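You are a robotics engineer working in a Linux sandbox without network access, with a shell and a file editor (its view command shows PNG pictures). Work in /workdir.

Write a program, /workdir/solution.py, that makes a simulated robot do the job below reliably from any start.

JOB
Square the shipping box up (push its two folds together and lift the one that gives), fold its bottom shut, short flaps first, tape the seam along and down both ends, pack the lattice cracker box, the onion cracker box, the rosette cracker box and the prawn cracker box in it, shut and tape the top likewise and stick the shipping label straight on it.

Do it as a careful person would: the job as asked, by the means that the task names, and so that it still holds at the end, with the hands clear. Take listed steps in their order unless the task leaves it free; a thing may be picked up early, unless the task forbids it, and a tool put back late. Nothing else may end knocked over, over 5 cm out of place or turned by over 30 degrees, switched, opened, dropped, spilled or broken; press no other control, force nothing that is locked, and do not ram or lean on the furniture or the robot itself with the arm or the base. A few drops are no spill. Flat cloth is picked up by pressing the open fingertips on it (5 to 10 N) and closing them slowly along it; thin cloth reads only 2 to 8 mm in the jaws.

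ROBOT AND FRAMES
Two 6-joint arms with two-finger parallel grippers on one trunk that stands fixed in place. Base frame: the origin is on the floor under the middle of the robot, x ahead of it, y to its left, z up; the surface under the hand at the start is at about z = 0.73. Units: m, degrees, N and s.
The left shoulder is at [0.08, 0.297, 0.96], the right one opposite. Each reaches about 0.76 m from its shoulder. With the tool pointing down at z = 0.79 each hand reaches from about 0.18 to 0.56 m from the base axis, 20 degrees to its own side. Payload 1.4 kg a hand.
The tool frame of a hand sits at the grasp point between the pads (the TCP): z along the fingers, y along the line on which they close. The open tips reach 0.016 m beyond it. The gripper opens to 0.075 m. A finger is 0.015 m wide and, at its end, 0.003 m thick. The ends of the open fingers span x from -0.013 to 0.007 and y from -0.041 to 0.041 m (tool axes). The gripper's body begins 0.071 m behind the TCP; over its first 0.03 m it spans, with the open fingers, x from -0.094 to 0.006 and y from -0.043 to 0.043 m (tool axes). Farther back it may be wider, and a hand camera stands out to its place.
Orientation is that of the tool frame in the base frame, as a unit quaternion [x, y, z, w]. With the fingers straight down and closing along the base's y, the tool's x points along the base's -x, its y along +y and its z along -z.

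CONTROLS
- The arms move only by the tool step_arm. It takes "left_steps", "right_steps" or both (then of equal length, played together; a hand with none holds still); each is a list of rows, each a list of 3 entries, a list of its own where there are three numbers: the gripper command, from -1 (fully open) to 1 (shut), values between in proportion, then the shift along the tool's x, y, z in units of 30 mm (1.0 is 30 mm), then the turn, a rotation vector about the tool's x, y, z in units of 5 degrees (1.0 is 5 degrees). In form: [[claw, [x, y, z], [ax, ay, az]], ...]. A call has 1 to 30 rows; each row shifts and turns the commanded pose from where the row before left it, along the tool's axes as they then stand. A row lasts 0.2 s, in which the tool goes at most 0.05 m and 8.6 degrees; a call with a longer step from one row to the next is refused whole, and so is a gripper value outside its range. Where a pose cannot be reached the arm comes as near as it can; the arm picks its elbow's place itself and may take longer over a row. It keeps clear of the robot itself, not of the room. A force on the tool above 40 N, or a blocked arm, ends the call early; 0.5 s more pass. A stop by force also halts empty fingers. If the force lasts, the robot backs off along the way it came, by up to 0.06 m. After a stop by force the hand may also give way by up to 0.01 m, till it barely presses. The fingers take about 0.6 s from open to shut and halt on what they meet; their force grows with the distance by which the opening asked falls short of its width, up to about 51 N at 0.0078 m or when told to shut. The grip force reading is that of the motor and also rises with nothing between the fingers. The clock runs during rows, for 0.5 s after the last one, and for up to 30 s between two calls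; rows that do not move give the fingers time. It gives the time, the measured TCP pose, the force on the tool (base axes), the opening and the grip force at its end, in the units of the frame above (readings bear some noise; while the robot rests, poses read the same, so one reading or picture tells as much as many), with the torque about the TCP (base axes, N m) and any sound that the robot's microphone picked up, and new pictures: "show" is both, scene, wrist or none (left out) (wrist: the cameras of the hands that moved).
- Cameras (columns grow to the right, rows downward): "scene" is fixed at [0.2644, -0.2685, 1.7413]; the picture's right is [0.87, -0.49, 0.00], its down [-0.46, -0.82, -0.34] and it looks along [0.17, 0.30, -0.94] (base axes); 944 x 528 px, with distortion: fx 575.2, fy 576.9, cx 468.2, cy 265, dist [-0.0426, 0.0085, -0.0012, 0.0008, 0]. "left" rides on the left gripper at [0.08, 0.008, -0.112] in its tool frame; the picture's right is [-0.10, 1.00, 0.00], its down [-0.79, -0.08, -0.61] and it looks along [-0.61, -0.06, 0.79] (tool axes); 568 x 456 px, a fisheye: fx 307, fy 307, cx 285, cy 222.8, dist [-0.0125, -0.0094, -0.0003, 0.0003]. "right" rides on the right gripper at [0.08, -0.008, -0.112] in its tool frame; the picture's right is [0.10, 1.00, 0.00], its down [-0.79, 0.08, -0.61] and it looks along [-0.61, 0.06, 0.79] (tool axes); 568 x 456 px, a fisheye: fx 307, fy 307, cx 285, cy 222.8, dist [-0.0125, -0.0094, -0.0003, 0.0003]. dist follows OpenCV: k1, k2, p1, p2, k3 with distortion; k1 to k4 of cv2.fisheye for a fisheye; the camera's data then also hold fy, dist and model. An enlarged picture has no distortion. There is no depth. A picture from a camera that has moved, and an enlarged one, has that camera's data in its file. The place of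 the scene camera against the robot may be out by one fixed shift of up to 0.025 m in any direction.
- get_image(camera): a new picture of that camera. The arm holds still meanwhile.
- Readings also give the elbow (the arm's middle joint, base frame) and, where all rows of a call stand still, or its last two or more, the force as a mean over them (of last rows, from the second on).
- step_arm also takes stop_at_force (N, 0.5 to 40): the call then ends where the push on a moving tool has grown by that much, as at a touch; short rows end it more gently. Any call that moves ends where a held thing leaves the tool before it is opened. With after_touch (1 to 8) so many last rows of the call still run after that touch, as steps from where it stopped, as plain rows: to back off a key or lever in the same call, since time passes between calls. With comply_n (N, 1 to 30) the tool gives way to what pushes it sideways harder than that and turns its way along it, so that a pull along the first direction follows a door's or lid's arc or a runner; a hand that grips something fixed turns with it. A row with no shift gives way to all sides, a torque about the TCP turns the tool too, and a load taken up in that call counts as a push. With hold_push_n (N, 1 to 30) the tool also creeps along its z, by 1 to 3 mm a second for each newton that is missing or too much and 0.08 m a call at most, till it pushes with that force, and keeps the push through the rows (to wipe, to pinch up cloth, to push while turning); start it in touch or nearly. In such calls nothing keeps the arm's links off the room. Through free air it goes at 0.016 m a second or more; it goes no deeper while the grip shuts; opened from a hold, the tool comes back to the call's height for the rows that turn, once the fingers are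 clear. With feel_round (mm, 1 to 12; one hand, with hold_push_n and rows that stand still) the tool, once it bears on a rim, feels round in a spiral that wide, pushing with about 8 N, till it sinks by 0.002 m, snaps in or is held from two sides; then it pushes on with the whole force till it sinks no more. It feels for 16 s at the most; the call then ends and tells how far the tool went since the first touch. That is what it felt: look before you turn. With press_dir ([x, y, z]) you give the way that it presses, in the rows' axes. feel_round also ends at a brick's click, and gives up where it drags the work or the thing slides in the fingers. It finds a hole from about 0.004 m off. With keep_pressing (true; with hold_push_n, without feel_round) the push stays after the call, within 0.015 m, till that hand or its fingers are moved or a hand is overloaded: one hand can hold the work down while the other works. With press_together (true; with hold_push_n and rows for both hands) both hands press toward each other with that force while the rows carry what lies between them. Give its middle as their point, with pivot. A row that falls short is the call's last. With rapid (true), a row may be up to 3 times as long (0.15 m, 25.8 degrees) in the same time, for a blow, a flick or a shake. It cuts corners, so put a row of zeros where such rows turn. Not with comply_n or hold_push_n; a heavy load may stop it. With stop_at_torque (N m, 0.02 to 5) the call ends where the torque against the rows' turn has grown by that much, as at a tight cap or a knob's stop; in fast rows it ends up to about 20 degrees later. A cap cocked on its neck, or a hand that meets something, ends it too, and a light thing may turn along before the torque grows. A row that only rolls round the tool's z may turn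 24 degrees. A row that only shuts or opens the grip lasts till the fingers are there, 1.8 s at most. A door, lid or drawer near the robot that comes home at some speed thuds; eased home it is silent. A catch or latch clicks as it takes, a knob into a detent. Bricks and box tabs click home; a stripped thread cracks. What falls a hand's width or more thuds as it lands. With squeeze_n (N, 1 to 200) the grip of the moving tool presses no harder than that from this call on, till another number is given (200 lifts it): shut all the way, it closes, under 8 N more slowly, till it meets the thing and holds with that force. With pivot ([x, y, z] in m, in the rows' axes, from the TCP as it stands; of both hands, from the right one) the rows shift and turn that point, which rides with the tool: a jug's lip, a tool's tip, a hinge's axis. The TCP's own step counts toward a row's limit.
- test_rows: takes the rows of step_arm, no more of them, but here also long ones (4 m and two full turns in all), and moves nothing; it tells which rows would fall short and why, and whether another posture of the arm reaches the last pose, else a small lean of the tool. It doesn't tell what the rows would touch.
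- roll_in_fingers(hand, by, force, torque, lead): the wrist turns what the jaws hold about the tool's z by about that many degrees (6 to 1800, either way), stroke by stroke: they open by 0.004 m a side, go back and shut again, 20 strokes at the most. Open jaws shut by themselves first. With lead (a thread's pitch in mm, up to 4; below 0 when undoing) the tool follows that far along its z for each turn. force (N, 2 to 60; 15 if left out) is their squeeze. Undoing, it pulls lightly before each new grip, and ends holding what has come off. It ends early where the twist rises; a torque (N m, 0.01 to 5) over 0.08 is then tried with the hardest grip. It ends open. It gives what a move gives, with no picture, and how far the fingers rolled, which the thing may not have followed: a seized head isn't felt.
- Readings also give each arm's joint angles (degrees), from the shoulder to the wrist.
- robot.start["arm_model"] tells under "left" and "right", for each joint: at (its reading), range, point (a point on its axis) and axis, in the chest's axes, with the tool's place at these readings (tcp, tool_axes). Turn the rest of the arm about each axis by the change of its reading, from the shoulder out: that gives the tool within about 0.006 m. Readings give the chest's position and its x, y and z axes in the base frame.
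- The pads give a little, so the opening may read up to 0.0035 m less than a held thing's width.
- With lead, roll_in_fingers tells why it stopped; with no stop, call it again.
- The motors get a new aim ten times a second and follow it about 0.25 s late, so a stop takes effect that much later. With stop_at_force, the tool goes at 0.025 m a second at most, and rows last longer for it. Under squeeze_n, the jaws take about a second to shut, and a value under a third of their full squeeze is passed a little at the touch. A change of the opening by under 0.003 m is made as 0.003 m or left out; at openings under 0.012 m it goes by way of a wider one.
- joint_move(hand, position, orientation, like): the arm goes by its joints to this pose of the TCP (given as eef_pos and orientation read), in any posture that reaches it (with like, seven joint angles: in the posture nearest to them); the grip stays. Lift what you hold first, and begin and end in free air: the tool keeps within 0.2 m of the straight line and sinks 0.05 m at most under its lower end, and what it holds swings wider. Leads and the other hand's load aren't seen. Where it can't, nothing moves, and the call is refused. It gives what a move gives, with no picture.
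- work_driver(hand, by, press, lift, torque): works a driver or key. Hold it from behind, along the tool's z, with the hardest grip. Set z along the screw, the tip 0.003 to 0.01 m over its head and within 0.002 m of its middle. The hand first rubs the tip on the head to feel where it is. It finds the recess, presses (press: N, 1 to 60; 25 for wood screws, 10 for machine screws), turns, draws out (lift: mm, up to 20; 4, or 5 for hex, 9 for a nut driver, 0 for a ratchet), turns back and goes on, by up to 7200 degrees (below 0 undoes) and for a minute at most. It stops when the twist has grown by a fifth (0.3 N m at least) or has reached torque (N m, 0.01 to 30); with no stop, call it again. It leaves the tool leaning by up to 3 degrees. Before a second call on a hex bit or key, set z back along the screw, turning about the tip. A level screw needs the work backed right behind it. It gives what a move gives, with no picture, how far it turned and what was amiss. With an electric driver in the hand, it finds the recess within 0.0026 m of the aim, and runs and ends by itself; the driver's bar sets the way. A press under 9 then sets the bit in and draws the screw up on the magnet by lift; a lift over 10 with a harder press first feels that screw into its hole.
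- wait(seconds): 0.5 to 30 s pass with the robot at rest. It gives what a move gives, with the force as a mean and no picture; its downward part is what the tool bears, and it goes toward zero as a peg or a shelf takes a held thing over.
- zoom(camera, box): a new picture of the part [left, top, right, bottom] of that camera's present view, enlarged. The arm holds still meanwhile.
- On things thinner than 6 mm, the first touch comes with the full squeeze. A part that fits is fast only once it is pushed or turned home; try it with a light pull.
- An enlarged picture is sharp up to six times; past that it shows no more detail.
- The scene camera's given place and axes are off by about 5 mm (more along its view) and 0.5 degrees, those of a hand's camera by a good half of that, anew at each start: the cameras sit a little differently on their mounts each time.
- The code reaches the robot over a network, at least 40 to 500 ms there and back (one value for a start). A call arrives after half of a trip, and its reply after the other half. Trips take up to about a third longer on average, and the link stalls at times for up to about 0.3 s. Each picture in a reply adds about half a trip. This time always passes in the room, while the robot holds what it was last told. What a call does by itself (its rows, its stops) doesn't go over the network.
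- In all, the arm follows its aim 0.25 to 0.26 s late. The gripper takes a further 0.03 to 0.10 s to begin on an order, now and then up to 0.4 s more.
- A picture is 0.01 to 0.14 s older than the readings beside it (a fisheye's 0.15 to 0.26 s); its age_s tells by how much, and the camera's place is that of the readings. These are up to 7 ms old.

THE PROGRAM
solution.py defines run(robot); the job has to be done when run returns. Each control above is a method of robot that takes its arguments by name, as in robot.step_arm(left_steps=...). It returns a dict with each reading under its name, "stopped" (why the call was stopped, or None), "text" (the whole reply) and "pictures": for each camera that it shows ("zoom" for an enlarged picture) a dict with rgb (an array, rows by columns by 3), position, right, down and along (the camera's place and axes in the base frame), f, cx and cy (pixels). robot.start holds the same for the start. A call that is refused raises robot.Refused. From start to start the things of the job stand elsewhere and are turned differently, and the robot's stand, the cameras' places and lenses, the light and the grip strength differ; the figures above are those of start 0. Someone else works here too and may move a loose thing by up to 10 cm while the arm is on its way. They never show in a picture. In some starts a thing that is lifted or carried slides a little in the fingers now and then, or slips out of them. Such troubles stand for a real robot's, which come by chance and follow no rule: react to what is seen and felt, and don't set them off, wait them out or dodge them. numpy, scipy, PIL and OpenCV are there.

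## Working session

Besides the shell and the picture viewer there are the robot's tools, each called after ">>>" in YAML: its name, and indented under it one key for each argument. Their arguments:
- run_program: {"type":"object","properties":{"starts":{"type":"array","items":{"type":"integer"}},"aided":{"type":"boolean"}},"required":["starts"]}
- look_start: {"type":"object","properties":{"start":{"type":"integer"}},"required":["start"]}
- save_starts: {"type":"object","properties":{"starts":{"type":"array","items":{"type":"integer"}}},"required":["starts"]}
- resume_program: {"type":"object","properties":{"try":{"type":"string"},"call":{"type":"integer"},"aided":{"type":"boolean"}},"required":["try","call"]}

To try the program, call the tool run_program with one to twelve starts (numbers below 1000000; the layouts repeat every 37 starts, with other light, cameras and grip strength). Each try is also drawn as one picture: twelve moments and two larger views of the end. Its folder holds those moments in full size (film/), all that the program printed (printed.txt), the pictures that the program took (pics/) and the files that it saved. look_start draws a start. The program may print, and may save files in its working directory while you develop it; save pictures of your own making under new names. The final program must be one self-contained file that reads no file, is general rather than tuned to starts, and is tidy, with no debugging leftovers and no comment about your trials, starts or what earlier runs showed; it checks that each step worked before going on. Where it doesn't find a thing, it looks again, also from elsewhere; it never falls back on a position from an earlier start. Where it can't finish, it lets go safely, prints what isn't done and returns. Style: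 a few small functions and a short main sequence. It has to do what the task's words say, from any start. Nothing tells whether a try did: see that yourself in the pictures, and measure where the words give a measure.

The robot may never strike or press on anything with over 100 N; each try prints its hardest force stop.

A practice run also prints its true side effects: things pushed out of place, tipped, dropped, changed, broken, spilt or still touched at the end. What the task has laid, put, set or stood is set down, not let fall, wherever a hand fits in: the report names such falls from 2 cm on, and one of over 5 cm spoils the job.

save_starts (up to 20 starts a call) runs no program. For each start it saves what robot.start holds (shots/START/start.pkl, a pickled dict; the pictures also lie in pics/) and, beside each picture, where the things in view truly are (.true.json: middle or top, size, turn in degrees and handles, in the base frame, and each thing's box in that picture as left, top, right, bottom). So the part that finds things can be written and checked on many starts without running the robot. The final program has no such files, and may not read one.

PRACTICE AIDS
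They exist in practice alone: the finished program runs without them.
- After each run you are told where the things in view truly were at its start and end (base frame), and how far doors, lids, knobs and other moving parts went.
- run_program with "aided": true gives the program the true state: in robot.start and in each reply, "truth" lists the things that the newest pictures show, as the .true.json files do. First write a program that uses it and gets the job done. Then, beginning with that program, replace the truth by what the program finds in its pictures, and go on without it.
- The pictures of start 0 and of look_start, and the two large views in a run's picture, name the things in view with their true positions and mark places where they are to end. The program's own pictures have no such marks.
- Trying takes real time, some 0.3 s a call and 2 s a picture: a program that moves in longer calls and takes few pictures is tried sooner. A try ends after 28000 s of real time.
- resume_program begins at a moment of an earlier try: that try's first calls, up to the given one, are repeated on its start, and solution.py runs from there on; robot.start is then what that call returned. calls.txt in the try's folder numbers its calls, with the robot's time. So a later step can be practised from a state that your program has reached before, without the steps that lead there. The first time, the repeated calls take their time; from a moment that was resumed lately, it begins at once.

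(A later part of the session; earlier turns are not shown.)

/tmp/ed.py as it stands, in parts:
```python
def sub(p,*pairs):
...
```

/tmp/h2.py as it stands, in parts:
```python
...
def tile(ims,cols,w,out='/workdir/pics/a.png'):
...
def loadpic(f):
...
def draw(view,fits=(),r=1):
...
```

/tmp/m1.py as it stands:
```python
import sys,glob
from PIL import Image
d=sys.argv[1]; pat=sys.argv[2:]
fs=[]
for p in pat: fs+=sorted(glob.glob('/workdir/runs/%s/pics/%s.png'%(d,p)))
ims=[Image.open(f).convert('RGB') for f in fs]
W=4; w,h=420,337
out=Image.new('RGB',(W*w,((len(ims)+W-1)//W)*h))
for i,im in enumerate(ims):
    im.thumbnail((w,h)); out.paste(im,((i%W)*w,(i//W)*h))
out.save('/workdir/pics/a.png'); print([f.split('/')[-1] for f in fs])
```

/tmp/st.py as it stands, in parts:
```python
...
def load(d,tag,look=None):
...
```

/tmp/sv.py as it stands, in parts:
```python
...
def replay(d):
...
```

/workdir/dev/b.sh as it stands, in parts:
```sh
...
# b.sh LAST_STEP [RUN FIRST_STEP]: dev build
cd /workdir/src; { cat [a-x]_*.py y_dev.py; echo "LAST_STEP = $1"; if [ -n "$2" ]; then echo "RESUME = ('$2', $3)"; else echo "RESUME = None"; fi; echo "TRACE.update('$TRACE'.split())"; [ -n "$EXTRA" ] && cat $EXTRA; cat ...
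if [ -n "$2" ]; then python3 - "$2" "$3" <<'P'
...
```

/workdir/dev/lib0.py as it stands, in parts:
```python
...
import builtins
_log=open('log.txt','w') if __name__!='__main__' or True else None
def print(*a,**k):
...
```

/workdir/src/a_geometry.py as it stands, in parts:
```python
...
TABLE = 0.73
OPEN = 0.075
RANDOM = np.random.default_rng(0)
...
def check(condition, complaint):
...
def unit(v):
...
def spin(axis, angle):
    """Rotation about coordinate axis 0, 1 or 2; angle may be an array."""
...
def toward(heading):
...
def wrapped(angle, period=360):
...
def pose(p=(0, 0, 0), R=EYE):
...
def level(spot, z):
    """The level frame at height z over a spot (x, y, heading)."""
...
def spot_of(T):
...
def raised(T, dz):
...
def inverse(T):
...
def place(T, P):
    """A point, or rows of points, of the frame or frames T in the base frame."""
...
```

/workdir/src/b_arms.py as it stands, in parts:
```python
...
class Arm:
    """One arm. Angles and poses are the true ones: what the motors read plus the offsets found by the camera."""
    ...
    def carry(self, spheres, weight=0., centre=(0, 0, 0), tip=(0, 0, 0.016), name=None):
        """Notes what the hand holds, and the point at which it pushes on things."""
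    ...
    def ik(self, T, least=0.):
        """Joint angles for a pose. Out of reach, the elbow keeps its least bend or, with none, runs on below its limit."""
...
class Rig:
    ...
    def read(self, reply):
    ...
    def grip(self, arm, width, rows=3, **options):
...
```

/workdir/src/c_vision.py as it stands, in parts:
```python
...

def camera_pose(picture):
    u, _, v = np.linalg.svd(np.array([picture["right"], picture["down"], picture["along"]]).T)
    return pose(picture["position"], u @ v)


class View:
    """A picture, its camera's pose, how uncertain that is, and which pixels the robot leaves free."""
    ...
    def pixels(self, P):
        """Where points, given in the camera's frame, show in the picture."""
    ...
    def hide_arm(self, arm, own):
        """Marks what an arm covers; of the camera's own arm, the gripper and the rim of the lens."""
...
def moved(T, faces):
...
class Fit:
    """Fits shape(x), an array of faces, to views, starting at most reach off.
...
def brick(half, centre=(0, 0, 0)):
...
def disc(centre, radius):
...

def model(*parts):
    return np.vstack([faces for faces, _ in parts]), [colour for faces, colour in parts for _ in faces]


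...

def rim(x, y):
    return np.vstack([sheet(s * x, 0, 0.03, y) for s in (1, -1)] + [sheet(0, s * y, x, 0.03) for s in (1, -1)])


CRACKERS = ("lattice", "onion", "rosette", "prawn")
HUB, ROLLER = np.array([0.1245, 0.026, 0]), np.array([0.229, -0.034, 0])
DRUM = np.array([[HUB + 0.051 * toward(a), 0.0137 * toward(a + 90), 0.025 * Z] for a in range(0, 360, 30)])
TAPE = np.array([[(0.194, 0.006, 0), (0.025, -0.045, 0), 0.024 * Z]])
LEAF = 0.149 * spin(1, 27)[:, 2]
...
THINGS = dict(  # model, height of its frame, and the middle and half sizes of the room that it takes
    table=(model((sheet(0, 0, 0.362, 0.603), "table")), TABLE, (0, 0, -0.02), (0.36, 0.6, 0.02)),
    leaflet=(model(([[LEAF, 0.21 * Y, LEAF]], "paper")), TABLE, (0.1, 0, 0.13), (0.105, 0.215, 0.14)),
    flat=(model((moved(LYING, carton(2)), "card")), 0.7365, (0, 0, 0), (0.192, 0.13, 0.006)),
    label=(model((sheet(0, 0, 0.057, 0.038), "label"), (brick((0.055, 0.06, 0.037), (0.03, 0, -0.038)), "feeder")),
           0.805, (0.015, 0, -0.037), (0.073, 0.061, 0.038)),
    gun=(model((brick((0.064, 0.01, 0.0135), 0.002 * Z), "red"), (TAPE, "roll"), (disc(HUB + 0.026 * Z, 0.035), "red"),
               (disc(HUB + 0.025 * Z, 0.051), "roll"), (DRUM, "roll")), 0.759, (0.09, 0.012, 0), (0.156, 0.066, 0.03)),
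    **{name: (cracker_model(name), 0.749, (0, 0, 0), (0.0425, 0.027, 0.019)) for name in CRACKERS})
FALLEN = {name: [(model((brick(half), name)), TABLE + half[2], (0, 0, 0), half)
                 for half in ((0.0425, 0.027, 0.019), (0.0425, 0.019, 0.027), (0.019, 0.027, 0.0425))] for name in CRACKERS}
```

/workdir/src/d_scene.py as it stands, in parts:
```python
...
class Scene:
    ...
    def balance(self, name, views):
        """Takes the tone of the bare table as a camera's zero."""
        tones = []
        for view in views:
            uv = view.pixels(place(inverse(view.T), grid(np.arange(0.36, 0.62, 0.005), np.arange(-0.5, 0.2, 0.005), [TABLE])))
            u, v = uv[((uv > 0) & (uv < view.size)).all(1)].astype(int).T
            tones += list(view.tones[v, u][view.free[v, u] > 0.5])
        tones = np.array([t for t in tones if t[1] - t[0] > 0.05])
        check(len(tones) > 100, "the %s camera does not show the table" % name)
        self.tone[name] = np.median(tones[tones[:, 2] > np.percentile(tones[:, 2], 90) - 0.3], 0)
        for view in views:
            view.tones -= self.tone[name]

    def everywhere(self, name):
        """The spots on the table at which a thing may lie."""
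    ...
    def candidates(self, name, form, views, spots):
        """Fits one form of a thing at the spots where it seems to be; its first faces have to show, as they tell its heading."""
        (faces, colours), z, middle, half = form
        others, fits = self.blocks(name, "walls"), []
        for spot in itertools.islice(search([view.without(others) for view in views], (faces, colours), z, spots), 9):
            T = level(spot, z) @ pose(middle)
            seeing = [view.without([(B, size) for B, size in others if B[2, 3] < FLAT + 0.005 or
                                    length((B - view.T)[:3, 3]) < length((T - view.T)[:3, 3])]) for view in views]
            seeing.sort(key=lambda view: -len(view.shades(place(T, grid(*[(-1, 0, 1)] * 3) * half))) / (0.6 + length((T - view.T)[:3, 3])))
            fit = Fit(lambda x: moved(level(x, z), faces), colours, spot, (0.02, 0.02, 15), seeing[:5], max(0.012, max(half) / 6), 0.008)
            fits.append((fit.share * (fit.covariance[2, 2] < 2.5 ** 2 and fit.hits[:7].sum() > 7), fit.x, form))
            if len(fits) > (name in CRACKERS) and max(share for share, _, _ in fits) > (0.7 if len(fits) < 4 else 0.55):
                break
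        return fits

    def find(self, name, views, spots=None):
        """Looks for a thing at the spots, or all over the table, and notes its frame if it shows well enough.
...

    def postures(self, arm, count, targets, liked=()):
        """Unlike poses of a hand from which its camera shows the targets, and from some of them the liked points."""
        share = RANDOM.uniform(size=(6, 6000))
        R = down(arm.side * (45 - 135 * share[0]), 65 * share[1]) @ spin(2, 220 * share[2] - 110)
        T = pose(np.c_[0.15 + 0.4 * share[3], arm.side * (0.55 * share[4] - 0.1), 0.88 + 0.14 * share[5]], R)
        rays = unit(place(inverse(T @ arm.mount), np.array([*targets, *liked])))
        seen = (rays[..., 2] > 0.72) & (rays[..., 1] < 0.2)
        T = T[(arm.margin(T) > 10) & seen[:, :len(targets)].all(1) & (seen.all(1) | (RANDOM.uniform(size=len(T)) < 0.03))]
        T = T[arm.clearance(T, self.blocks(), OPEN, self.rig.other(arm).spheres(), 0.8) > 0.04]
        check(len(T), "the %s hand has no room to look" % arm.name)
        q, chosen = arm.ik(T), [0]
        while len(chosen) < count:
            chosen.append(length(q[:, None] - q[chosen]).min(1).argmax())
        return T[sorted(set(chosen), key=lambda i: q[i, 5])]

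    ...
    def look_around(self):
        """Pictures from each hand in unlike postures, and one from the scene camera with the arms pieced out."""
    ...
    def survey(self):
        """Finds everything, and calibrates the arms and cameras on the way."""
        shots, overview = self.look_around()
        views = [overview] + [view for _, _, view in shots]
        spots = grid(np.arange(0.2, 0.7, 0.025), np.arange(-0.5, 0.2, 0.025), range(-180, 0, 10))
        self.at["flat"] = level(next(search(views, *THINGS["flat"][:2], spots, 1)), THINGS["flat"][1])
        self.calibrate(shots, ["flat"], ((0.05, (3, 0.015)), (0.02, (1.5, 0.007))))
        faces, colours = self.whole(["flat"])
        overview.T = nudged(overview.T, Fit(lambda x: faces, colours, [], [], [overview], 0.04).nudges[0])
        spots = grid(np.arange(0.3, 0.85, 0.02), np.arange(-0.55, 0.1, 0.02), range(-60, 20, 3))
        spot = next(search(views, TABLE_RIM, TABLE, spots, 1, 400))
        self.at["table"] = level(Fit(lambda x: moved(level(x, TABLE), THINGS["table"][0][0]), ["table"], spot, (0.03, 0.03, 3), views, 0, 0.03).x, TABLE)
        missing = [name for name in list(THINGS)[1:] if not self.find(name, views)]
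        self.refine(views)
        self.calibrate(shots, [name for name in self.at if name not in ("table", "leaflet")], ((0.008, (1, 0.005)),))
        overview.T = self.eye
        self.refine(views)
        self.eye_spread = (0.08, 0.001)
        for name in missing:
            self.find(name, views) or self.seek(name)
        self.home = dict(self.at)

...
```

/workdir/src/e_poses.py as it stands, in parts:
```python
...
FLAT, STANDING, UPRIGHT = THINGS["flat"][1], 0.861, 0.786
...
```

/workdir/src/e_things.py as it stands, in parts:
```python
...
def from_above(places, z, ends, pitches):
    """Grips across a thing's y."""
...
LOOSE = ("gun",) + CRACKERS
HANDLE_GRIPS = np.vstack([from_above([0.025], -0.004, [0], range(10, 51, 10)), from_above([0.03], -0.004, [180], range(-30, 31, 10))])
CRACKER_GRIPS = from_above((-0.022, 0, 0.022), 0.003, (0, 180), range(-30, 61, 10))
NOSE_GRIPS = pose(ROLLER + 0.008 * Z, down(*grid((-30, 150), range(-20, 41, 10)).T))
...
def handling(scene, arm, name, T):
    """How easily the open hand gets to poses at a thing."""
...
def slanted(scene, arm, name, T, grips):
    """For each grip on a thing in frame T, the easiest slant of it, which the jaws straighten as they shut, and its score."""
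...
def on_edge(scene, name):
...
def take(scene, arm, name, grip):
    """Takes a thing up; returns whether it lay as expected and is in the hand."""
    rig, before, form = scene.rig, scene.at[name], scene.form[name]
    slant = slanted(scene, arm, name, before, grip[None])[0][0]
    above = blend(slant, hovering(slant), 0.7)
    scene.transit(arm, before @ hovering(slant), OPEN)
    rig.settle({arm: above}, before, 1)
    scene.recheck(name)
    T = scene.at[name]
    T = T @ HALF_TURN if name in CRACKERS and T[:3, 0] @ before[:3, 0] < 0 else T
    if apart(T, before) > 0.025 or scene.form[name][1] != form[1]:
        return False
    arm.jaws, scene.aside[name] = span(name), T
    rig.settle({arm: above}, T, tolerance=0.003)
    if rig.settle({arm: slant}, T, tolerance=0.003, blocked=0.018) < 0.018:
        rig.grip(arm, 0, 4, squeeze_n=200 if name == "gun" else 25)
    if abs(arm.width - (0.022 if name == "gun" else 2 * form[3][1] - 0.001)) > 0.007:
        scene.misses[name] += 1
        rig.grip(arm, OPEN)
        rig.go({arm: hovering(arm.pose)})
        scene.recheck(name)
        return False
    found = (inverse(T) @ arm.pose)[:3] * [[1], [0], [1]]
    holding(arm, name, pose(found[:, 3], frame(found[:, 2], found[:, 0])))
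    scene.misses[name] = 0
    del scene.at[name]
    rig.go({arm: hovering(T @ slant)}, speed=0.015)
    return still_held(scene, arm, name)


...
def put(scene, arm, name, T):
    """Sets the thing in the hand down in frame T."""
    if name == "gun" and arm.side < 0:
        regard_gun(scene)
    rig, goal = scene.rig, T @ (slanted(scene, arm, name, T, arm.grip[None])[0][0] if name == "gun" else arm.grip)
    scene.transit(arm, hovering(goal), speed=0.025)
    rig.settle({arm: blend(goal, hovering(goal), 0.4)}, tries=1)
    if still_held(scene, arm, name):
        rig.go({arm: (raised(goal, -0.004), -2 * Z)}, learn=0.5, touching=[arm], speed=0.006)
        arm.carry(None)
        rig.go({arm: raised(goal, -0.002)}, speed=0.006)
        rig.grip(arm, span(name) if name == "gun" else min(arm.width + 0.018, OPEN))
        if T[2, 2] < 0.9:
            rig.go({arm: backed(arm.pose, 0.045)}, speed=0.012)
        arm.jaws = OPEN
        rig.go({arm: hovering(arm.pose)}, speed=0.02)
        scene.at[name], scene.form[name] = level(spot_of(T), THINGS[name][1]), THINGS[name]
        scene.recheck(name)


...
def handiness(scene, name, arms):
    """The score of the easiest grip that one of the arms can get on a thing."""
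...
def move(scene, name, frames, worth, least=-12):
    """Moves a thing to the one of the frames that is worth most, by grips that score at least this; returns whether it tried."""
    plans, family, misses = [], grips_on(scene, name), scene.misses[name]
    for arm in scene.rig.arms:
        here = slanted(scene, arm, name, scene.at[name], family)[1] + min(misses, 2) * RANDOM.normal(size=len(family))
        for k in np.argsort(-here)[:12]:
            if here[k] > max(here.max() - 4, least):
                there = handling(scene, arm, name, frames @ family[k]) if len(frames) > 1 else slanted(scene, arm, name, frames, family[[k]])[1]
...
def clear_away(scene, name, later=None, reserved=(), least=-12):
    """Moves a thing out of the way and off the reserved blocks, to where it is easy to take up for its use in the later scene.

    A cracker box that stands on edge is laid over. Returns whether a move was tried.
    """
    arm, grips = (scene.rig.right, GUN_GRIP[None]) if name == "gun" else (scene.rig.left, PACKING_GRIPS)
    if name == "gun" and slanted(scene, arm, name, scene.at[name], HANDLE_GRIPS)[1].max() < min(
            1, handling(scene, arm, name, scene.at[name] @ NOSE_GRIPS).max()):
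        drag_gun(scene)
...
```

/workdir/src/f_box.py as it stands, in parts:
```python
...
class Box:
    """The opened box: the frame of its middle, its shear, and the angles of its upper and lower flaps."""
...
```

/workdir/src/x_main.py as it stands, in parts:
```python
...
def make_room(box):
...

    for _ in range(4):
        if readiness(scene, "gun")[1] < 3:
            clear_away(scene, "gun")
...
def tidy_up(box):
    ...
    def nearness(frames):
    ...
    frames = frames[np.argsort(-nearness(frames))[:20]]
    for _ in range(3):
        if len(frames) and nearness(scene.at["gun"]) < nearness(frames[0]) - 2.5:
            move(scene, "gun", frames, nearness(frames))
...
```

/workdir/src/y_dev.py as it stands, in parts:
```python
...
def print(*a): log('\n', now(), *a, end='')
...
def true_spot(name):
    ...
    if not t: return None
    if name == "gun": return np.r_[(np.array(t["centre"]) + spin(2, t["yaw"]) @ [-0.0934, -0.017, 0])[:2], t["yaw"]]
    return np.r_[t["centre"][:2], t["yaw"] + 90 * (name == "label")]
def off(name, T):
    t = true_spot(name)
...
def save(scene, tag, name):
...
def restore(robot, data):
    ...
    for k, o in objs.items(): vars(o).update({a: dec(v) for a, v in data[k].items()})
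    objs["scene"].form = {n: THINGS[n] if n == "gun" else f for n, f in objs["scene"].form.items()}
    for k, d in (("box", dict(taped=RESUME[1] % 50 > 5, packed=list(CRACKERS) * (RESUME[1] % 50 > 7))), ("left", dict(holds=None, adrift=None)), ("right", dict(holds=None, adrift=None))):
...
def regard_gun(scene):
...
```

```bash
cd /workdir && cat > /tmp/s9.py <<'EOF'
exec(open('/tmp/h2.py').read())
D=pickle.load(open('/tmp/tones.pkl','rb'))
def old(t):
    t=t[t[:,1]-t[:,0]>0.05]
    return np.median(t[t[:,2]>np.percentile(t[:,2],90)-0.3],0) if len(t)>100 else np.zeros(3)
def new(tones):
    some = RANDOM.choice(tones, 2000)
    table, card = ((np.abs(some - some[:300, None] - d) < (0.035, 0.035, 0.25)).all(-1).sum(1) for d in (0, (0.162, 0.179, -0.43)))
    sc=table*card; k=sc.argmax(); far=(np.abs(some[:300,:2]-some[k,:2])>0.07).any(1)
    tones = tones[(np.abs(tones - some[k])[:, :2] < 0.06).all(1)]
    return np.median(tones[tones[:, 2] > np.percentile(tones[:, 2], 90) - 0.3], 0), sc[far].max()/sc[k]
rows=[]
for d,g in D.items():
    for c,t in g.items():
        t=t.astype(float); o=old(t); n,r=new(t); rows.append((d,c,o,n-o,r))
E=np.array([r[3] for r in rows]); print(np.percentile(E,[0,1,5,50,95,99,100],axis=0)); print(np.sort([r[4] for r in rows])[-10:])
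for r in sorted(rows,key=lambda r:-np.abs(r[3]*[1,1,0.3]).max())[:8]: print(r)
EOF
python3 /tmp/s9.py
cat > /tmp/s10.py <<'EOF'
exec(open('/tmp/st.py').read())
s=load('139_157',8); b=s.box
for a in s.rig.arms: a.folded=Arm(a.name,a.side).folded; a.carry(None)
print(spot_of(b.T),{k:spot_of(v) for k,v in s.at.items()})
b.T=level((0.439,-0.056,-81),UPRIGHT); b.upper[:]=0
for h in range(0,180,15):
    s.form['prawn']=FALLEN['prawn'][2]; s.at['prawn']=level((0.683,0.154,h),s.form['prawn'][1])
    print(h,'%.1f'%handiness(s,'prawn',[s.rig.left]),end='; ')
EOF
python3 /tmp/s10.py; python3 /tmp/m1.py 148_start305 '7[5-9]*_left' '8[0-1]*_left' | tail -1 | cut -c1-300
```

```text
[[-0.144 -0.166 -0.219]
 [-0.013 -0.021 -0.059]
 [-0.005 -0.006 -0.008]
 [-0.    -0.001  0.004]
 [ 0.002  0.002  0.04 ]
 [ 0.017  0.009  0.092]
 [ 0.09   0.031  0.332]]
[0.026 0.026 0.028 0.03  0.037 0.04  0.05  0.05  0.072 0.104]
('148_start301', 'left', array([0.294, 0.354, 4.852]), array([-0.144, -0.166,  0.332]), np.float64(0.004098890501976327))
('126_start42', 'left', array([0.049, 0.138, 5.461]), array([ 0.09 ,  0.031, -0.219]), np.float64(0.0495990965556183))
('118_start114', 'scene', array([0.058, 0.202, 5.445]), array([ 0.065,  0.005, -0.059]), np.float64(0.02323434374519157))
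('118_start123', 'right', array([0.112, 0.18 , 5.379]), array([ 0.023,  0.01 , -0.141]), np.float64(0.010466305631982493))
('094_start33', 'scene', array([0.139, 0.192, 5.258]), array([ 0.013,  0.004, -0.109]), np.float64(0.0014223213182517663))
('136_start150', 'right', array([0.05 , 0.142, 5.   ]), array([-0.02 , -0.01 ,  0.105]), np.float64(0.004315757024383276))
('136_start150', 'scene', array([0.087, 0.165, 4.945]), array([-0.017, -0.018,  0.094]), np.float64(6.105274002789347e-05))
('136_start182', 'scene', array([0.21 , 0.274, 4.98 ]), array([-0.001, -0.017,  0.094]), np.float64(0.004662723261594189))
[  0.426  -0.042 -78.063] {'table': array([  0.507,  -0.298, -43.172]), 'leaflet': array([  0.622,  -0.377, -46.083]), 'label': array([  0.722,  -0.031, -31.392]), 'gun': array([  0.054,  -0.552, -30.27 ])}
0 8.0; 15 8.0; 30 5.2; 45 6.2; 60 1.6; 75 1.3; 90 1.6; 105 4.3; 120 8.0; 135 8.0; 150 8.0; 165 8.0; ['759_left.png', '768_left.png', '772_left.png', '785_left.png', '794_left.png']
```

```bash
cd /workdir && ls runs/148_start305/pics | grep png | sort -n | awk -F_ '$1>590' | sed 's/.png//' | tr '\n' ' '; awk '$2>800 {printf "%s:%d%s ", $1,$2,substr($4,1,1)}' runs/148_start305/calls.txt | cut -c1-1500; cat >> /tmp/s10.py <<'EOF'
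def take(scene,arm,name,grip): print(' TAKE',arm.name,grip[:3,3],grip[:3,2],end=''); return True
def put(scene,arm,name,T): print(' PUT',spot_of(T),T[2,2],end='')
s.park=lambda a:0
for h in (27,57,87,147):
    s.at['prawn']=level((0.683,0.154,h),s.form['prawn'][1]); print('\n',h,end=''); print(clear_away(s,'prawn'),end='')
EOF
python3 /tmp/s10.py
```

```text
599_left 601_left 603_scene 611_scene 612_left 613_right 615_scene 616_left 617_right 628_scene 629_left 630_right 637_scene 638_left 639_right 641_scene 642_left 643_right 654_scene 655_left 656_right 663_scene 664_left 665_right 667_scene 668_left 669_right 680_scene 681_left 682_right 689_scene 690_left 691_right 693_scene 694_left 695_right 706_scene 707_left 708_right 715_scene 716_left 717_right 719_scene 720_left 721_right 732_scene 733_left 734_right 741_scene 742_left 743_right 745_scene 746_left 747_right 758_scene 759_left 760_right 767_scene 768_left 769_right 771_scene 772_left 773_right 784_scene 785_left 786_right 793_scene 794_left 795_right 520:800s 521:803s 522:803g 523:803g 524:805s 525:806s 526:807s 527:808s 528:809s 529:810s 530:811s 531:813s 532:814s 533:815s 534:817s 535:820s 536:826s 537:832s 538:833s 539:833g 540:833g 541:834s 542:835s 543:837s 544:837s 545:840s 546:842s 547:845s 548:846s 549:849s 550:850s 551:852s 552:853s 553:853g 554:853g 555:857s 556:858s 557:858g 558:858g 559:860s 560:861s 561:864s 562:865s 563:869s 564:875s 565:877s 566:878j 567:883s 568:883g 569:889s 570:889g 571:892s 572:892g 573:900s 574:901s 575:902s 576:904s 577:907s 578:908j 579:913s 580:913g 581:913g 582:913g 583:917s 584:917g 585:917g 586:917g 587:919s 588:921s 589:923s 590:924s 591:925s 592:926s 593:927s 594:929s 595:930s 596:933s 597:934g 598:934g 599:934g 600:938s 601:940s 602:941s 603:942s 604:946s 605:949s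 606:949g 607:949g 608:949g 609:953s 610:953g 611:953g 612:953g 613:955s 614:957s 615:959s 616:960s 617:961s 618:962s 619:963s 620:964s 621:966s 622:969s 623:969g 624:969g 625:969g 626:973s 627:975s 628:976s 629:978s 630:981s 631:984s 632:984g 633:984g 634:984g 635:988s 636:988g 637:988g 638:988g 639:990s 640:992s 641:994s 642:995s 643:996s 644:997s 645:998s 646:1000s 647:1002s 648:1005s 649:1005g 650:1005g 651:1005g 652:1009s 653:1011s 654:1012s 655:1014s 656:1017s 657:1020s 658:1020g 659:1020g 660:1020g 661:1024s 662:1024g 663:1024g 664:1024g 665:1026s 666:1028s 667:1030s 668:1031s 669:1032s 670:1033s 671:1034s 672:1036s 673:1038s 674:1041s 675:1041g 676:1041g 677:1041g 678:1045s 679:1046s 680:1048s 681:1049s 682:10
[  0.426  -0.042 -78.063] {'table': array([  0.507,  -0.298, -43.172]), 'leaflet': array([  0.622,  -0.377, -46.083]), 'label': array([  0.722,  -0.031, -31.392]), 'gun': array([  0.054,  -0.552, -30.27 ])}
0 8.0; 15 8.0; 30 5.2; 45 6.2; 60 1.6; 75 1.3; 90 1.6; 105 4.3; 120 8.0; 135 8.0; 150 8.0; 165 8.0; 
 27 TAKE left [0.    0.    0.003] [ 0.766  0.    -0.643] PUT [   0.625    0.275 -120.   ] 0.25881904510252074True
 57 TAKE left [0.    0.    0.003] [ 0.766  0.    -0.643] PUT [   0.625    0.275 -120.   ] 0.25881904510252074True
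 87 TAKE left [0.    0.    0.003] [ 0.342  0.    -0.94 ] PUT [   0.625    0.275 -120.   ] 0.25881904510252074True
 147False
```

```bash
cd /workdir && cat > /tmp/s11.py <<'EOF'
exec(open('/tmp/h2.py').read())
p=loadpic('/workdir/runs/148_start307/pics/712_scene.png'); v=View(p,camera_pose(p),(0.01,0.0001))
im=p['rgb'][200:330,640:850]; a=cv2.resize(im,None,fx=6,fy=6,interpolation=cv2.INTER_CUBIC)
p2=loadpic('/workdir/runs/148_start307/pics/717_right.png'); b=cv2.resize(p2['rgb'][110:270,310:470],None,fx=4.875,fy=4.875,interpolation=cv2.INTER_CUBIC)
Image.fromarray(np.hstack([a,b[:780]])).save('/workdir/pics/a.png')
print(v.tones[275,750]-np.median(v.tones[330:400,700:800].reshape(-1,3),0))
w=View(p2,camera_pose(p2),(1,1)); print(w.tones[205,400]-np.median(w.tones[200:300,230:330].reshape(-1,3),0))
EOF
python3 /tmp/s11.py
```

```text
[ 0.009 -0.079 -0.467]
[ 0.021 -0.056 -0.572]
```

View /workdir/pics/a.png

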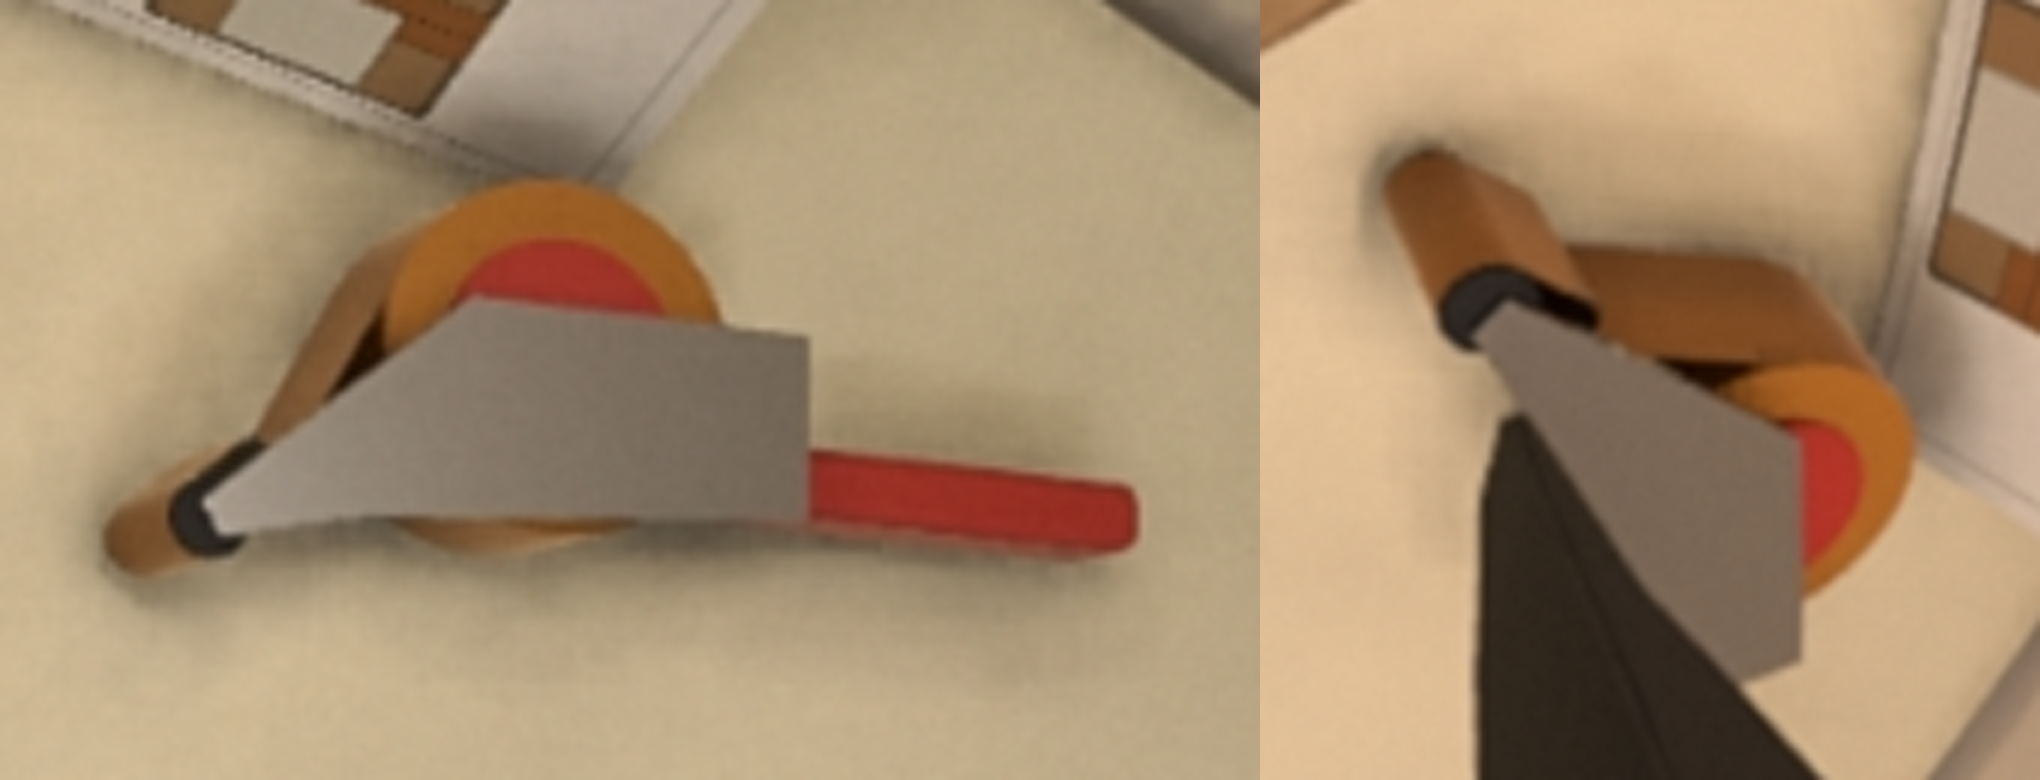

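```bash
cd /workdir && cat > /tmp/s12.py <<'EOF'
exec(open('/tmp/h2.py').read())
p=loadpic('/workdir/runs/148_start307/pics/712_scene.png'); v=View(p,camera_pose(p),(0.01,0.0001))
def un(u,w,z):
    uv=np.array([640+(u+0.5)/6-0.5,200+(w+0.5)/6-0.5])
    return np.r_[least_squares(lambda x:v.pixels(place(inverse(v.T),np.array([[*x,z]])))[0]-uv,[0.6,-0.3]).x,z]
hub,rol,h0,h1=un(553,350,0.784),un(208,518,0.784),un(1138,518,0.77),un(808,485,0.77)
x=unit(h1-h0); R=np.array([x,np.cross(-Z,x),-Z]).T; o=hub-R@(HUB-0.026*Z); G=pose(o,R); print(spot_of(G),G[2,3])
for n,P in dict(hub=hub,rol=rol,h0=h0,h1=h1,**{k:un(*q,0.787) for k,q in dict(A=(808,338),B=(808,518),C=(420,518),D=(222,538),E=(203,508),F=(472,295)).items()}).items(): print(n,place(inverse(G),P))
EOF
python3 /tmp/s12.py; grep -n "FALLEN\|on_edge\|\.form\b\|\.form\[" src/[a-x]*.py | cut -c1-170
```

```text
[  0.787  -0.432 121.139] 0.758
hub [ 0.125  0.026 -0.026]
rol [ 0.227 -0.035 -0.026]
h0 [-0.061 -0.004 -0.012]
h1 [ 0.04  -0.004 -0.012]
A [ 0.049  0.037 -0.029]
B [ 0.049 -0.018 -0.029]
C [ 0.165 -0.03  -0.029]
D [ 0.223 -0.042 -0.029]
E [ 0.229 -0.033 -0.029]
F [ 0.15   0.04  -0.029]
src/c_vision.py:331:FALLEN = {name: [(model((brick(half), name)), TABLE + half[2], (0, 0, 0), half)
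src/d_scene.py:19:        self.form, self.aside, self.misses = dict(THINGS), {}, dict.fromkeys(THINGS, 0)
src/d_scene.py:27:        blocks = [(T @ pose(self.form[name][2]), np.array(self.form[name][3]))
src/d_scene.py:100:        forms = [THINGS[name]] + FALLEN.get(name, []) * (name in self.aside)
src/d_scene.py:102:        share, spot, form = max(fits, key=lambda fit: fit[0] + 0.04 * (fit[2] is self.form[name]))
src/d_scene.py:105:        self.at[name], self.form[name] = level(spot, form[1]), form
src/d_scene.py:112:        before, ((faces, colours), _, middle, _) = self.at[name], self.form[name]
src/e_things.py:53:def on_edge(scene, name):
src/e_things.py:54:    return scene.form[name][1] > THINGS[name][1] + 0.002
src/e_things.py:60:    score = slanted(scene, arm, name, scene.at[name], grips)[1] - 99 * on_edge(scene, name) - 2 * scene.misses[name]
src/e_things.py:66:    rig, before, form = scene.rig, scene.at[name], scene.form[name]
src/e_things.py:74:    if apart(T, before) > 0.025 or scene.form[name][1] != form[1]:
src/e_things.py:135:        scene.at[name], scene.form[name] = level(spot_of(T), THINGS[name][1]), THINGS[name]
src/e_things.py:153:    return HANDLE_GRIPS if name == "gun" else CRACKER_GRIPS[np.abs(CRACKER_GRIPS[:, 0, 3]) < scene.form[name][3][0]]
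src/e_things.py:233:    if on_edge(scene, name):
src/e_things.py:234:        half = scene.form[name][3]
```

```bash
cd /workdir && cat > /tmp/p7.py <<'EOF'
exec(open('/tmp/ed.py').read())
sub('c_vision.py',
('''def model(*parts):''','''def drum(centre, radius, step):
    return np.array([[centre + radius * toward(a), radius * np.tan(np.radians(step / 2)) * toward(a + 90), 0.025 * Z] for a in range(0, 360, step)])


def model(*parts):'''),
('''def rim(x, y):''','''def resting(faces, R):
    """The height of a model's frame when it is turned by R and touches the table."""
    heights = faces @ R[2]
    return TABLE + (np.abs(heights[:, 1:]).sum(1) - heights[:, 0]).max()


def fallen_gun(roll, pitch):
    """The form of the gun when it is rolled about its handle and has its nose raised."""
    R, (faces, colours) = spin(1, -pitch) @ spin(0, roll), THINGS["gun"][0]
    underside, shades = model((disc(HUB - 0.026 * Z, 0.035), "red"), (disc(HUB - 0.025 * Z, 0.051), "roll"),
                              (drum(ROLLER, 0.012, 60), "roll"), (PLATE, "band"))
    faces = np.vstack([faces, underside]) @ R.T
    reach = np.abs(faces[:, 1:]).sum(1)
    low, high = (faces[:, 0] - reach).min(0), (faces[:, 0] + reach).max(0)
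    leans = [lean for lean in (-35, 35, -55, 55, -90, 90) if abs(wrapped(lean - roll)) in (35, 55, 90, 125)]
    turns = [(spin(1, dip) @ spin(0, lean) @ R.T, abs(lean) ** 2 / 400 + dip / 6) for lean in leans for dip in (0, 15, 30)]
    return (faces, colours + shades), resting(faces, EYE), (high + low) / 2, (high - low) / 2, *turns


def rim(x, y):'''),
('''DRUM = np.array([[HUB + 0.051 * toward(a), 0.0137 * toward(a + 90), 0.025 * Z] for a in range(0, 360, 30)])
''','''PLATE = np.array([[(0.1, 0.007, -0.029), (0.051, -0.002, 0), (0, 0.03, 0)], [(0.151, 0.003, -0.0289), (0.037, -0.038, 0), (0.037, -0.004, 0)]])
'''),
('(DRUM, "roll")), 0.759','(drum(HUB, 0.051, 30), "roll")), 0.759'),
('''FALLEN = {name: [(model((brick(half), name)), TABLE + half[2], (0, 0, 0), half)
                 for half in ((0.0425, 0.027, 0.019), (0.0425, 0.019, 0.027), (0.019, 0.027, 0.0425))] for name in CRACKERS}
''','''FALLEN = dict(  # other forms of a thing, each followed by the turns after which it topples the right way, and their costs
    gun=[fallen_gun(180, 0), fallen_gun(-90, 20.5), fallen_gun(90, 7)],
    **{name: [(model((brick(half), name)), TABLE + half[2], (0, 0, 0), half, *zip(turns, (0, 0, 25))) for half, turns in (
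        ((0.0425, 0.027, 0.019), ()), ((0.0425, 0.019, 0.027), spin(0, (60, -60, 0))), ((0.019, 0.027, 0.0425), spin(1, (75, -75, 0))))]
       for name in CRACKERS})
'''))
sub('d_scene.py',
('''        """Takes the tone of the bare table as a camera's zero."""''','''        """Takes the tone of the bare table as a camera's zero: it is the one that is common, along with that of card."""'''),
('''        tones = np.array([t for t in tones if t[1] - t[0] > 0.05])
        check(len(tones) > 100, "the %s camera does not show the table" % name)
''','''        check(len(tones) > 500, "the %s camera does not show the table" % name)
        tones = RANDOM.choice(np.array(tones), 3000)
        table, card = ((np.abs(tones - tones[:300, None] - d) < (0.035, 0.035, 0.25)).all(-1).sum(1) for d in (0, CARD_TONE))
        tones = tones[(np.abs(tones - tones[(table * card).argmax()])[:, :2] < 0.06).all(1)]
'''),
('(faces, colours), z, middle, half = form\n','(faces, colours), z, middle, half = form[:4]\n'),
('''        forms = [THINGS[name]] + FALLEN.get(name, []) * (name in self.aside)
        fits = [fit for form in forms for fit in self.candidates(name, form, views, self.everywhere(name) if spots is None else spots)]
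''','''        fits = []
        for form in [THINGS[name]] + FALLEN.get(name, []) * (name in self.aside):
            if name in CRACKERS or all(share < 0.75 for share, _, _ in fits):
                fits += self.candidates(name, form, views, self.everywhere(name) if spots is None else spots)
'''),
('before, ((faces, colours), _, middle, _) = self.at[name], self.form[name]','before, ((faces, colours), _, middle) = self.at[name], self.form[name][:3]'),
('''        shots, overview = self.look_around()
''','''        self.at, self.tone = {}, {}
        shots, overview = self.look_around()
'''))
sub('c_vision.py',('''

def camera_pose(picture):''','''CARD_TONE = (0.162, 0.179, -0.43)


def camera_pose(picture):'''))
sub('e_things.py',
('''CRACKER_GRIPS = from''','''RIGHTING_GRIPS = np.vstack([from_above([0.01], 0, [0], (30, 40, 50)), from_above([0.022], 0.003, [180], range(-40, 1, 10))])
CRACKER_GRIPS = from'''),
('''    return scene.form[name][1] > THINGS[name][1] + 0.002''','''    return len(scene.form[name]) > 4'''),
('(0.022 if name == "gun" else','(0.022 + 0.004 * on_edge(scene, name) if name == "gun" else'),
('''    if name == "gun" and arm.side < 0:
        regard_gun(scene)
    rig, goal = scene.rig, T @ (slanted(scene, arm, name, T, arm.grip[None])[0][0] if name == "gun" else arm.grip)
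''','''    rig, goal = scene.rig, T @ arm.grip
    if name == "gun" and not on_edge(scene, name):
        regard_gun(scene)
        goal = T @ slanted(scene, arm, name, T, arm.grip[None])[0][0]
'''),
('''    return HANDLE_GRIPS if name == "gun" else CRACKER_GRIPS[np.abs(CRACKER_GRIPS[:, 0, 3]) < scene.form[name][3][0]]''',
'''    if name == "gun":
        return RIGHTING_GRIPS if on_edge(scene, name) else HANDLE_GRIPS
    return CRACKER_GRIPS[np.abs(CRACKER_GRIPS[:, 0, 3]) < scene.form[name][3][0]]'''),
('''    for arm in scene.rig.arms:
        here =''','''    for arm in scene.rig.arms if name in CRACKERS else [scene.rig.right]:
        here ='''),
('''    A cracker box that stands on edge is laid over. Returns''','''    A thing that has fallen on the wrong face is laid over. Returns'''),
('''    if name == "gun" and slanted(scene, arm, name, scene.at[name], HANDLE_GRIPS)[1].max() < min(
''','''    if name == "gun" and not on_edge(scene, name) and handiness(scene, name, [arm]) < min(
'''),
('''    if on_edge(scene, name):
        half = scene.form[name][3]
        R = spin(0, 60) if half[0] > half[1] else spin(1, 75)
        frames = frames @ pose((np.abs(R[2]) @ half + TABLE - THINGS[name][1]) * Z, R)
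    return move(scene, name, frames, np.maximum(ready, ready / 5) + score, least)''',
'''    score += np.maximum(ready, ready / 5)
    if on_edge(scene, name):
        (faces, _), _, _, _, *turns = scene.form[name]
        frames = np.vstack([frames @ pose((resting(faces, R) - THINGS[name][1]) * Z, R) for R, _ in turns])
        score = np.concatenate([score - cost for _, cost in turns])
    return move(scene, name, frames, score, least)'''))
sub('x_main.py',('''        if len(frames) and nearness(scene.at["gun"])''','''        if on_edge(scene, "gun"):
            clear_away(scene, "gun")
        elif len(frames) and nearness(scene.at["gun"])'''),('''    for _ in range(3):
        if on_edge''','''    for _ in range(4):
        if on_edge'''))
sub('y_dev.py',('THINGS[n] if n == "gun" else f for','THINGS[n] if n == "gun" and len(f) == 4 else f for'))
EOF
python3 /tmp/p7.py; sed -n '/^COLOURS/,/^def camera_pose/p' src/c_vision.py | tail -8
cat > /tmp/s13.py <<'EOF'
exec(open('/tmp/sv.py').read().split("if __name__")[0])
def mkstate(d,call,T,upper,packed):
    s=replay(d); s.survey(); print('\n   =>',*[n[:3]+' '+off(s.TR,n,T)+';' for n,T in s.at.items()])
    for k in ('park','postures','seek','find','seen','TR'): vars(s).pop(k)
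    for k in ('transit','grip'): vars(s.rig).pop(k)
    s.at.pop('flat'); b=Box(s,T,90); b.upper=np.array(upper,float); b.lower=np.full(4,90.); b.taped=True; b.packed=list(packed)
    for n in packed: s.aside[n]=s.at.pop(n)
    for n in LOOSE:
        if n in s.at: s.aside[n]=s.at.pop(n)
    objs=dict(scene=s,rig=s.rig,left=s.rig.left,right=s.rig.right,box=b)
    def enc(v):
        for k,o in objs.items():
            if v is o: return '@'+k
        return type(v)(map(enc,v)) if isinstance(v,(tuple,list)) else v
    t=[float(l.split()[1]) for l in open(f'/workdir/runs/{d}/calls.txt') if l.split()[0]==str(call)][0]
    return s,lambda tag:pickle.dump(dict({k:{a:enc(v) for a,v in vars(o).items() if a!='robot'} for k,o in objs.items()},t=t),open(f'/workdir/runs/{d}/state_{tag}.pkl','wb'))
def boxT(x,y,h): return level((*(np.array([x,y])-0.081*toward(h+90)[:2]),h),UPRIGHT)
if __name__=='__main__':
  for d,call,T,up,pk,tag in (('148_start303',867,boxT(0.525,-0.077,-42),(88,88,53,53),CRACKERS,60),('148_start307',1143,boxT(0.52,-0.098,-49),(88,88,53,53),CRACKERS,60),('148_start305',764,boxT(0.52,-0.043,-81),(0,0,0,0),CRACKERS[:3],57)):
    s,save=mkstate(d,call,T,up,pk)
    if '305' in d: s.at['gun']=level((0.127-0.0934*np.cos(0.52)-0.008,-0.593+0.047-0.015,-30),0.759)
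    save(tag)
EOF
python3 /tmp/sv.py 148_start301; python3 /tmp/s13.py
```

```text
    prawn=lambda a, b, v: ramp(-a - b, 0.32, 0.52) * ramp(b, -0.1, -0.25),
    red=lambda a, b, v: ramp(a - np.maximum(1.5 * b, -2 * b), 0.2, 0.4),
    roll=lambda a, b, v: ramp(a + b, 0.35, 0.55) * ramp(b - 0.5 * a, 0, 0.1),
    dark=lambda a, b, v: ramp(v, -0.7, -1) * ramp(np.hypot(a, b), 0.3, 0.22))
CARD_TONE = (0.162, 0.179, -0.43)


def camera_pose(picture):
148_start301 lea (0.84,-0.12,-6) 97; fla -2,12/2 95; lab -12,24/2 91; gun (0.57,-0.51,11) 89; lat -8,11/2 89/89; oni -18,14/2 75/36; ros -9,17/2 77/76; pra -16,20/2 80/46;
   => fla -7,14/2; tab (0.71,-0.15,1); lea (0.83,-0.13,-6); lab -19,21/2; gun (0.56,-0.50,12); lat -15,12/1; oni -20,13/1; ros -14,17/3; pra -23,16/2; 19s
 lea (0.70,-0.01,2) 82; fla 6,3/0 98; lab 1,6/0 89; gun (0.38,-0.43,4) 95; lat -1,2/1 92/27; oni -1,6/0 85/36; ros 3,4/0 83/42; pra 3,8/-0 97/97;
   => fla 3,4/1; tab (0.57,-0.06,0); lea (0.70,-0.01,3); lab -1,7/0; gun (0.38,-0.43,5); lat -2,4/1; oni -3,6/1; ros 1,6/1; pra -1,7/0;
 lea (0.71,-0.14,-1) 48/54/45/97; fla 12,1/0 91; lab 13,7/0 89; gun (0.50,-0.47,-3) 86; lat 8,4/1 88/45; oni 6,5/1 85/41; ros 10,2/0 81/51; pra 12,7/1 78/38;
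   => fla 10,1/1; tab (0.63,-0.16,0); lea (0.72,-0.14,-1); lab 6,6/0; gun (0.50,-0.47,-3); lat 5,3/1; oni 4,4/1; ros 6,2/0; pra 6,5/1;
 lea (0.61,-0.39,-48) 90; fla 11,8/1 92; lab 11,5/1 93; gun 11,25/-10 71; lat 8,1/-0 84/34; oni 5,8/-0 17/19/71; ros 8,6/0 94/34; pra 12,7/1 84/34;
   => fla 5,10/1; tab (0.50,-0.30,-44); lea (0.62,-0.38,-47); lab 1,15/1; gun 12,6/-0; lat 1,12/1; oni -4,15/1; ros 1,14/1; pra 1,17/2;
```

```bash
cd /workdir && cat > /tmp/s14.py <<'EOF'
exec(open('/tmp/st.py').read())
def vw(s,name):
    p=loadpic(f'{s.dir}/pics/{name}.png'); c=name.split('_')[1]
    if c=='scene': return View(p,s.eye,s.eye_spread,s.tone[c])
    arm=getattr(s.rig,c); arm.q=arm.ik(camera_pose(p)@inverse(arm.camera))+arm.offset; arm.width=OPEN
    v=View(p,arm.pose@arm.mount,(0.6,0.0025),s.tone[c]); v.hide_arm(arm,True); return v
def take(scene,arm,name,grip): print(' TAKE',arm.name,grip[:3,3],grip[:3,2],'%.1f'%slanted(scene,arm,name,scene.at[name],grip[None])[1][0],end=''); scene.g=grip; return True
def put(scene,arm,name,T):
    for R,c in scene.form[name][4:]:
        if np.allclose(R[2],T[2,:3]): print(' cost %.1f'%c,end='')
    print(' PUT',spot_of(T),T[2,3].round(3),'tool z',(T@scene.g)[:3,2],'%.1f'%handling(scene,arm,name,T@scene.g),end='')
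if __name__=='__main__':
  ims=[]
  for d,sets in (('148_303',('772_right 774_right 776_scene','778_right 781_right 783_scene')),('148_307',('708_right 710_right 712_scene','714_right 717_right 719_scene'))):
    s=load(d,60); s.park=lambda a:0
    for names in sets:
        views=[vw(s,n) for n in names.split()]; s.at.pop('gun',None); t=time.time()
        for f in [THINGS['gun']]+FALLEN['gun']:
            fits=s.candidates('gun',f,views,s.everywhere('gun')); b=max(fits,key=lambda x:x[0]); print('%.2f'%b[0],b[1],len(fits),end='; ')
        print(s.find('gun',views),'%.0fs'%(time.time()-t),end='')
        if 'gun' in s.at:
            faces,col=s.form['gun'][0]; fit=Fit(lambda x:moved(s.at['gun'],faces),col,[],[],views,0); ims+=[draw(v,[fit])[-456:,-568:] for v in views[1:]]
            t=time.time(); print(clear_away(s,'gun'),'%.0fs'%(time.time()-t))
  tile(ims,4,450)
  print([(f[1],f[2],f[3],len(f)-4) for f in FALLEN['gun']])
EOF
python3 /tmp/s14.py
```

```text
0.18 [  0.635  -0.444 125.922] 9; 0.00 [ 0.18   0.485 91.442] 9; 0.81 [  0.643  -0.448 148.301] 1; 0.00 [  0.868   0.534 149.368] 9; True 28sFalse 0s
0.00 [ 0.847 -0.668 -8.623] 9; 0.00 [  0.728  -0.69  105.662] 9; 0.81 [  0.641  -0.445 149.276] 9; 0.27 [  0.657  -0.453 -36.037] 9; True 29sFalse 0s
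0.28 [ 0.778 -0.46  86.824] 9; 0.74 [  0.8    -0.455 121.412] 1; 0.23 [  0.792  -0.434 122.011] 9; 0.27 [  0.805  -0.455 118.86 ] 9; True 41sFalse 0s
0.30 [ 0.776 -0.459 85.538] 9; 0.78 [  0.799  -0.454 119.959] 1; 0.00 [  0.237   0.006 120.175] 9; 0.00 [   0.359   -0.491 -134.144] 9; True 22sFalse 0s
[(np.float64(0.7560015999999999), array([ 0.089, -0.015,  0.001]), array([0.153, 0.063, 0.028]), 12), (np.float64(0.7633086666399094), array([ 0.076, -0.001,  0.046]), array([0.14 , 0.028, 0.079]), 9), (np.float64(0.7495916124240241), array([0.09 , 0.001, 0.037]), array([0.154, 0.028, 0.056]), 9)]
```

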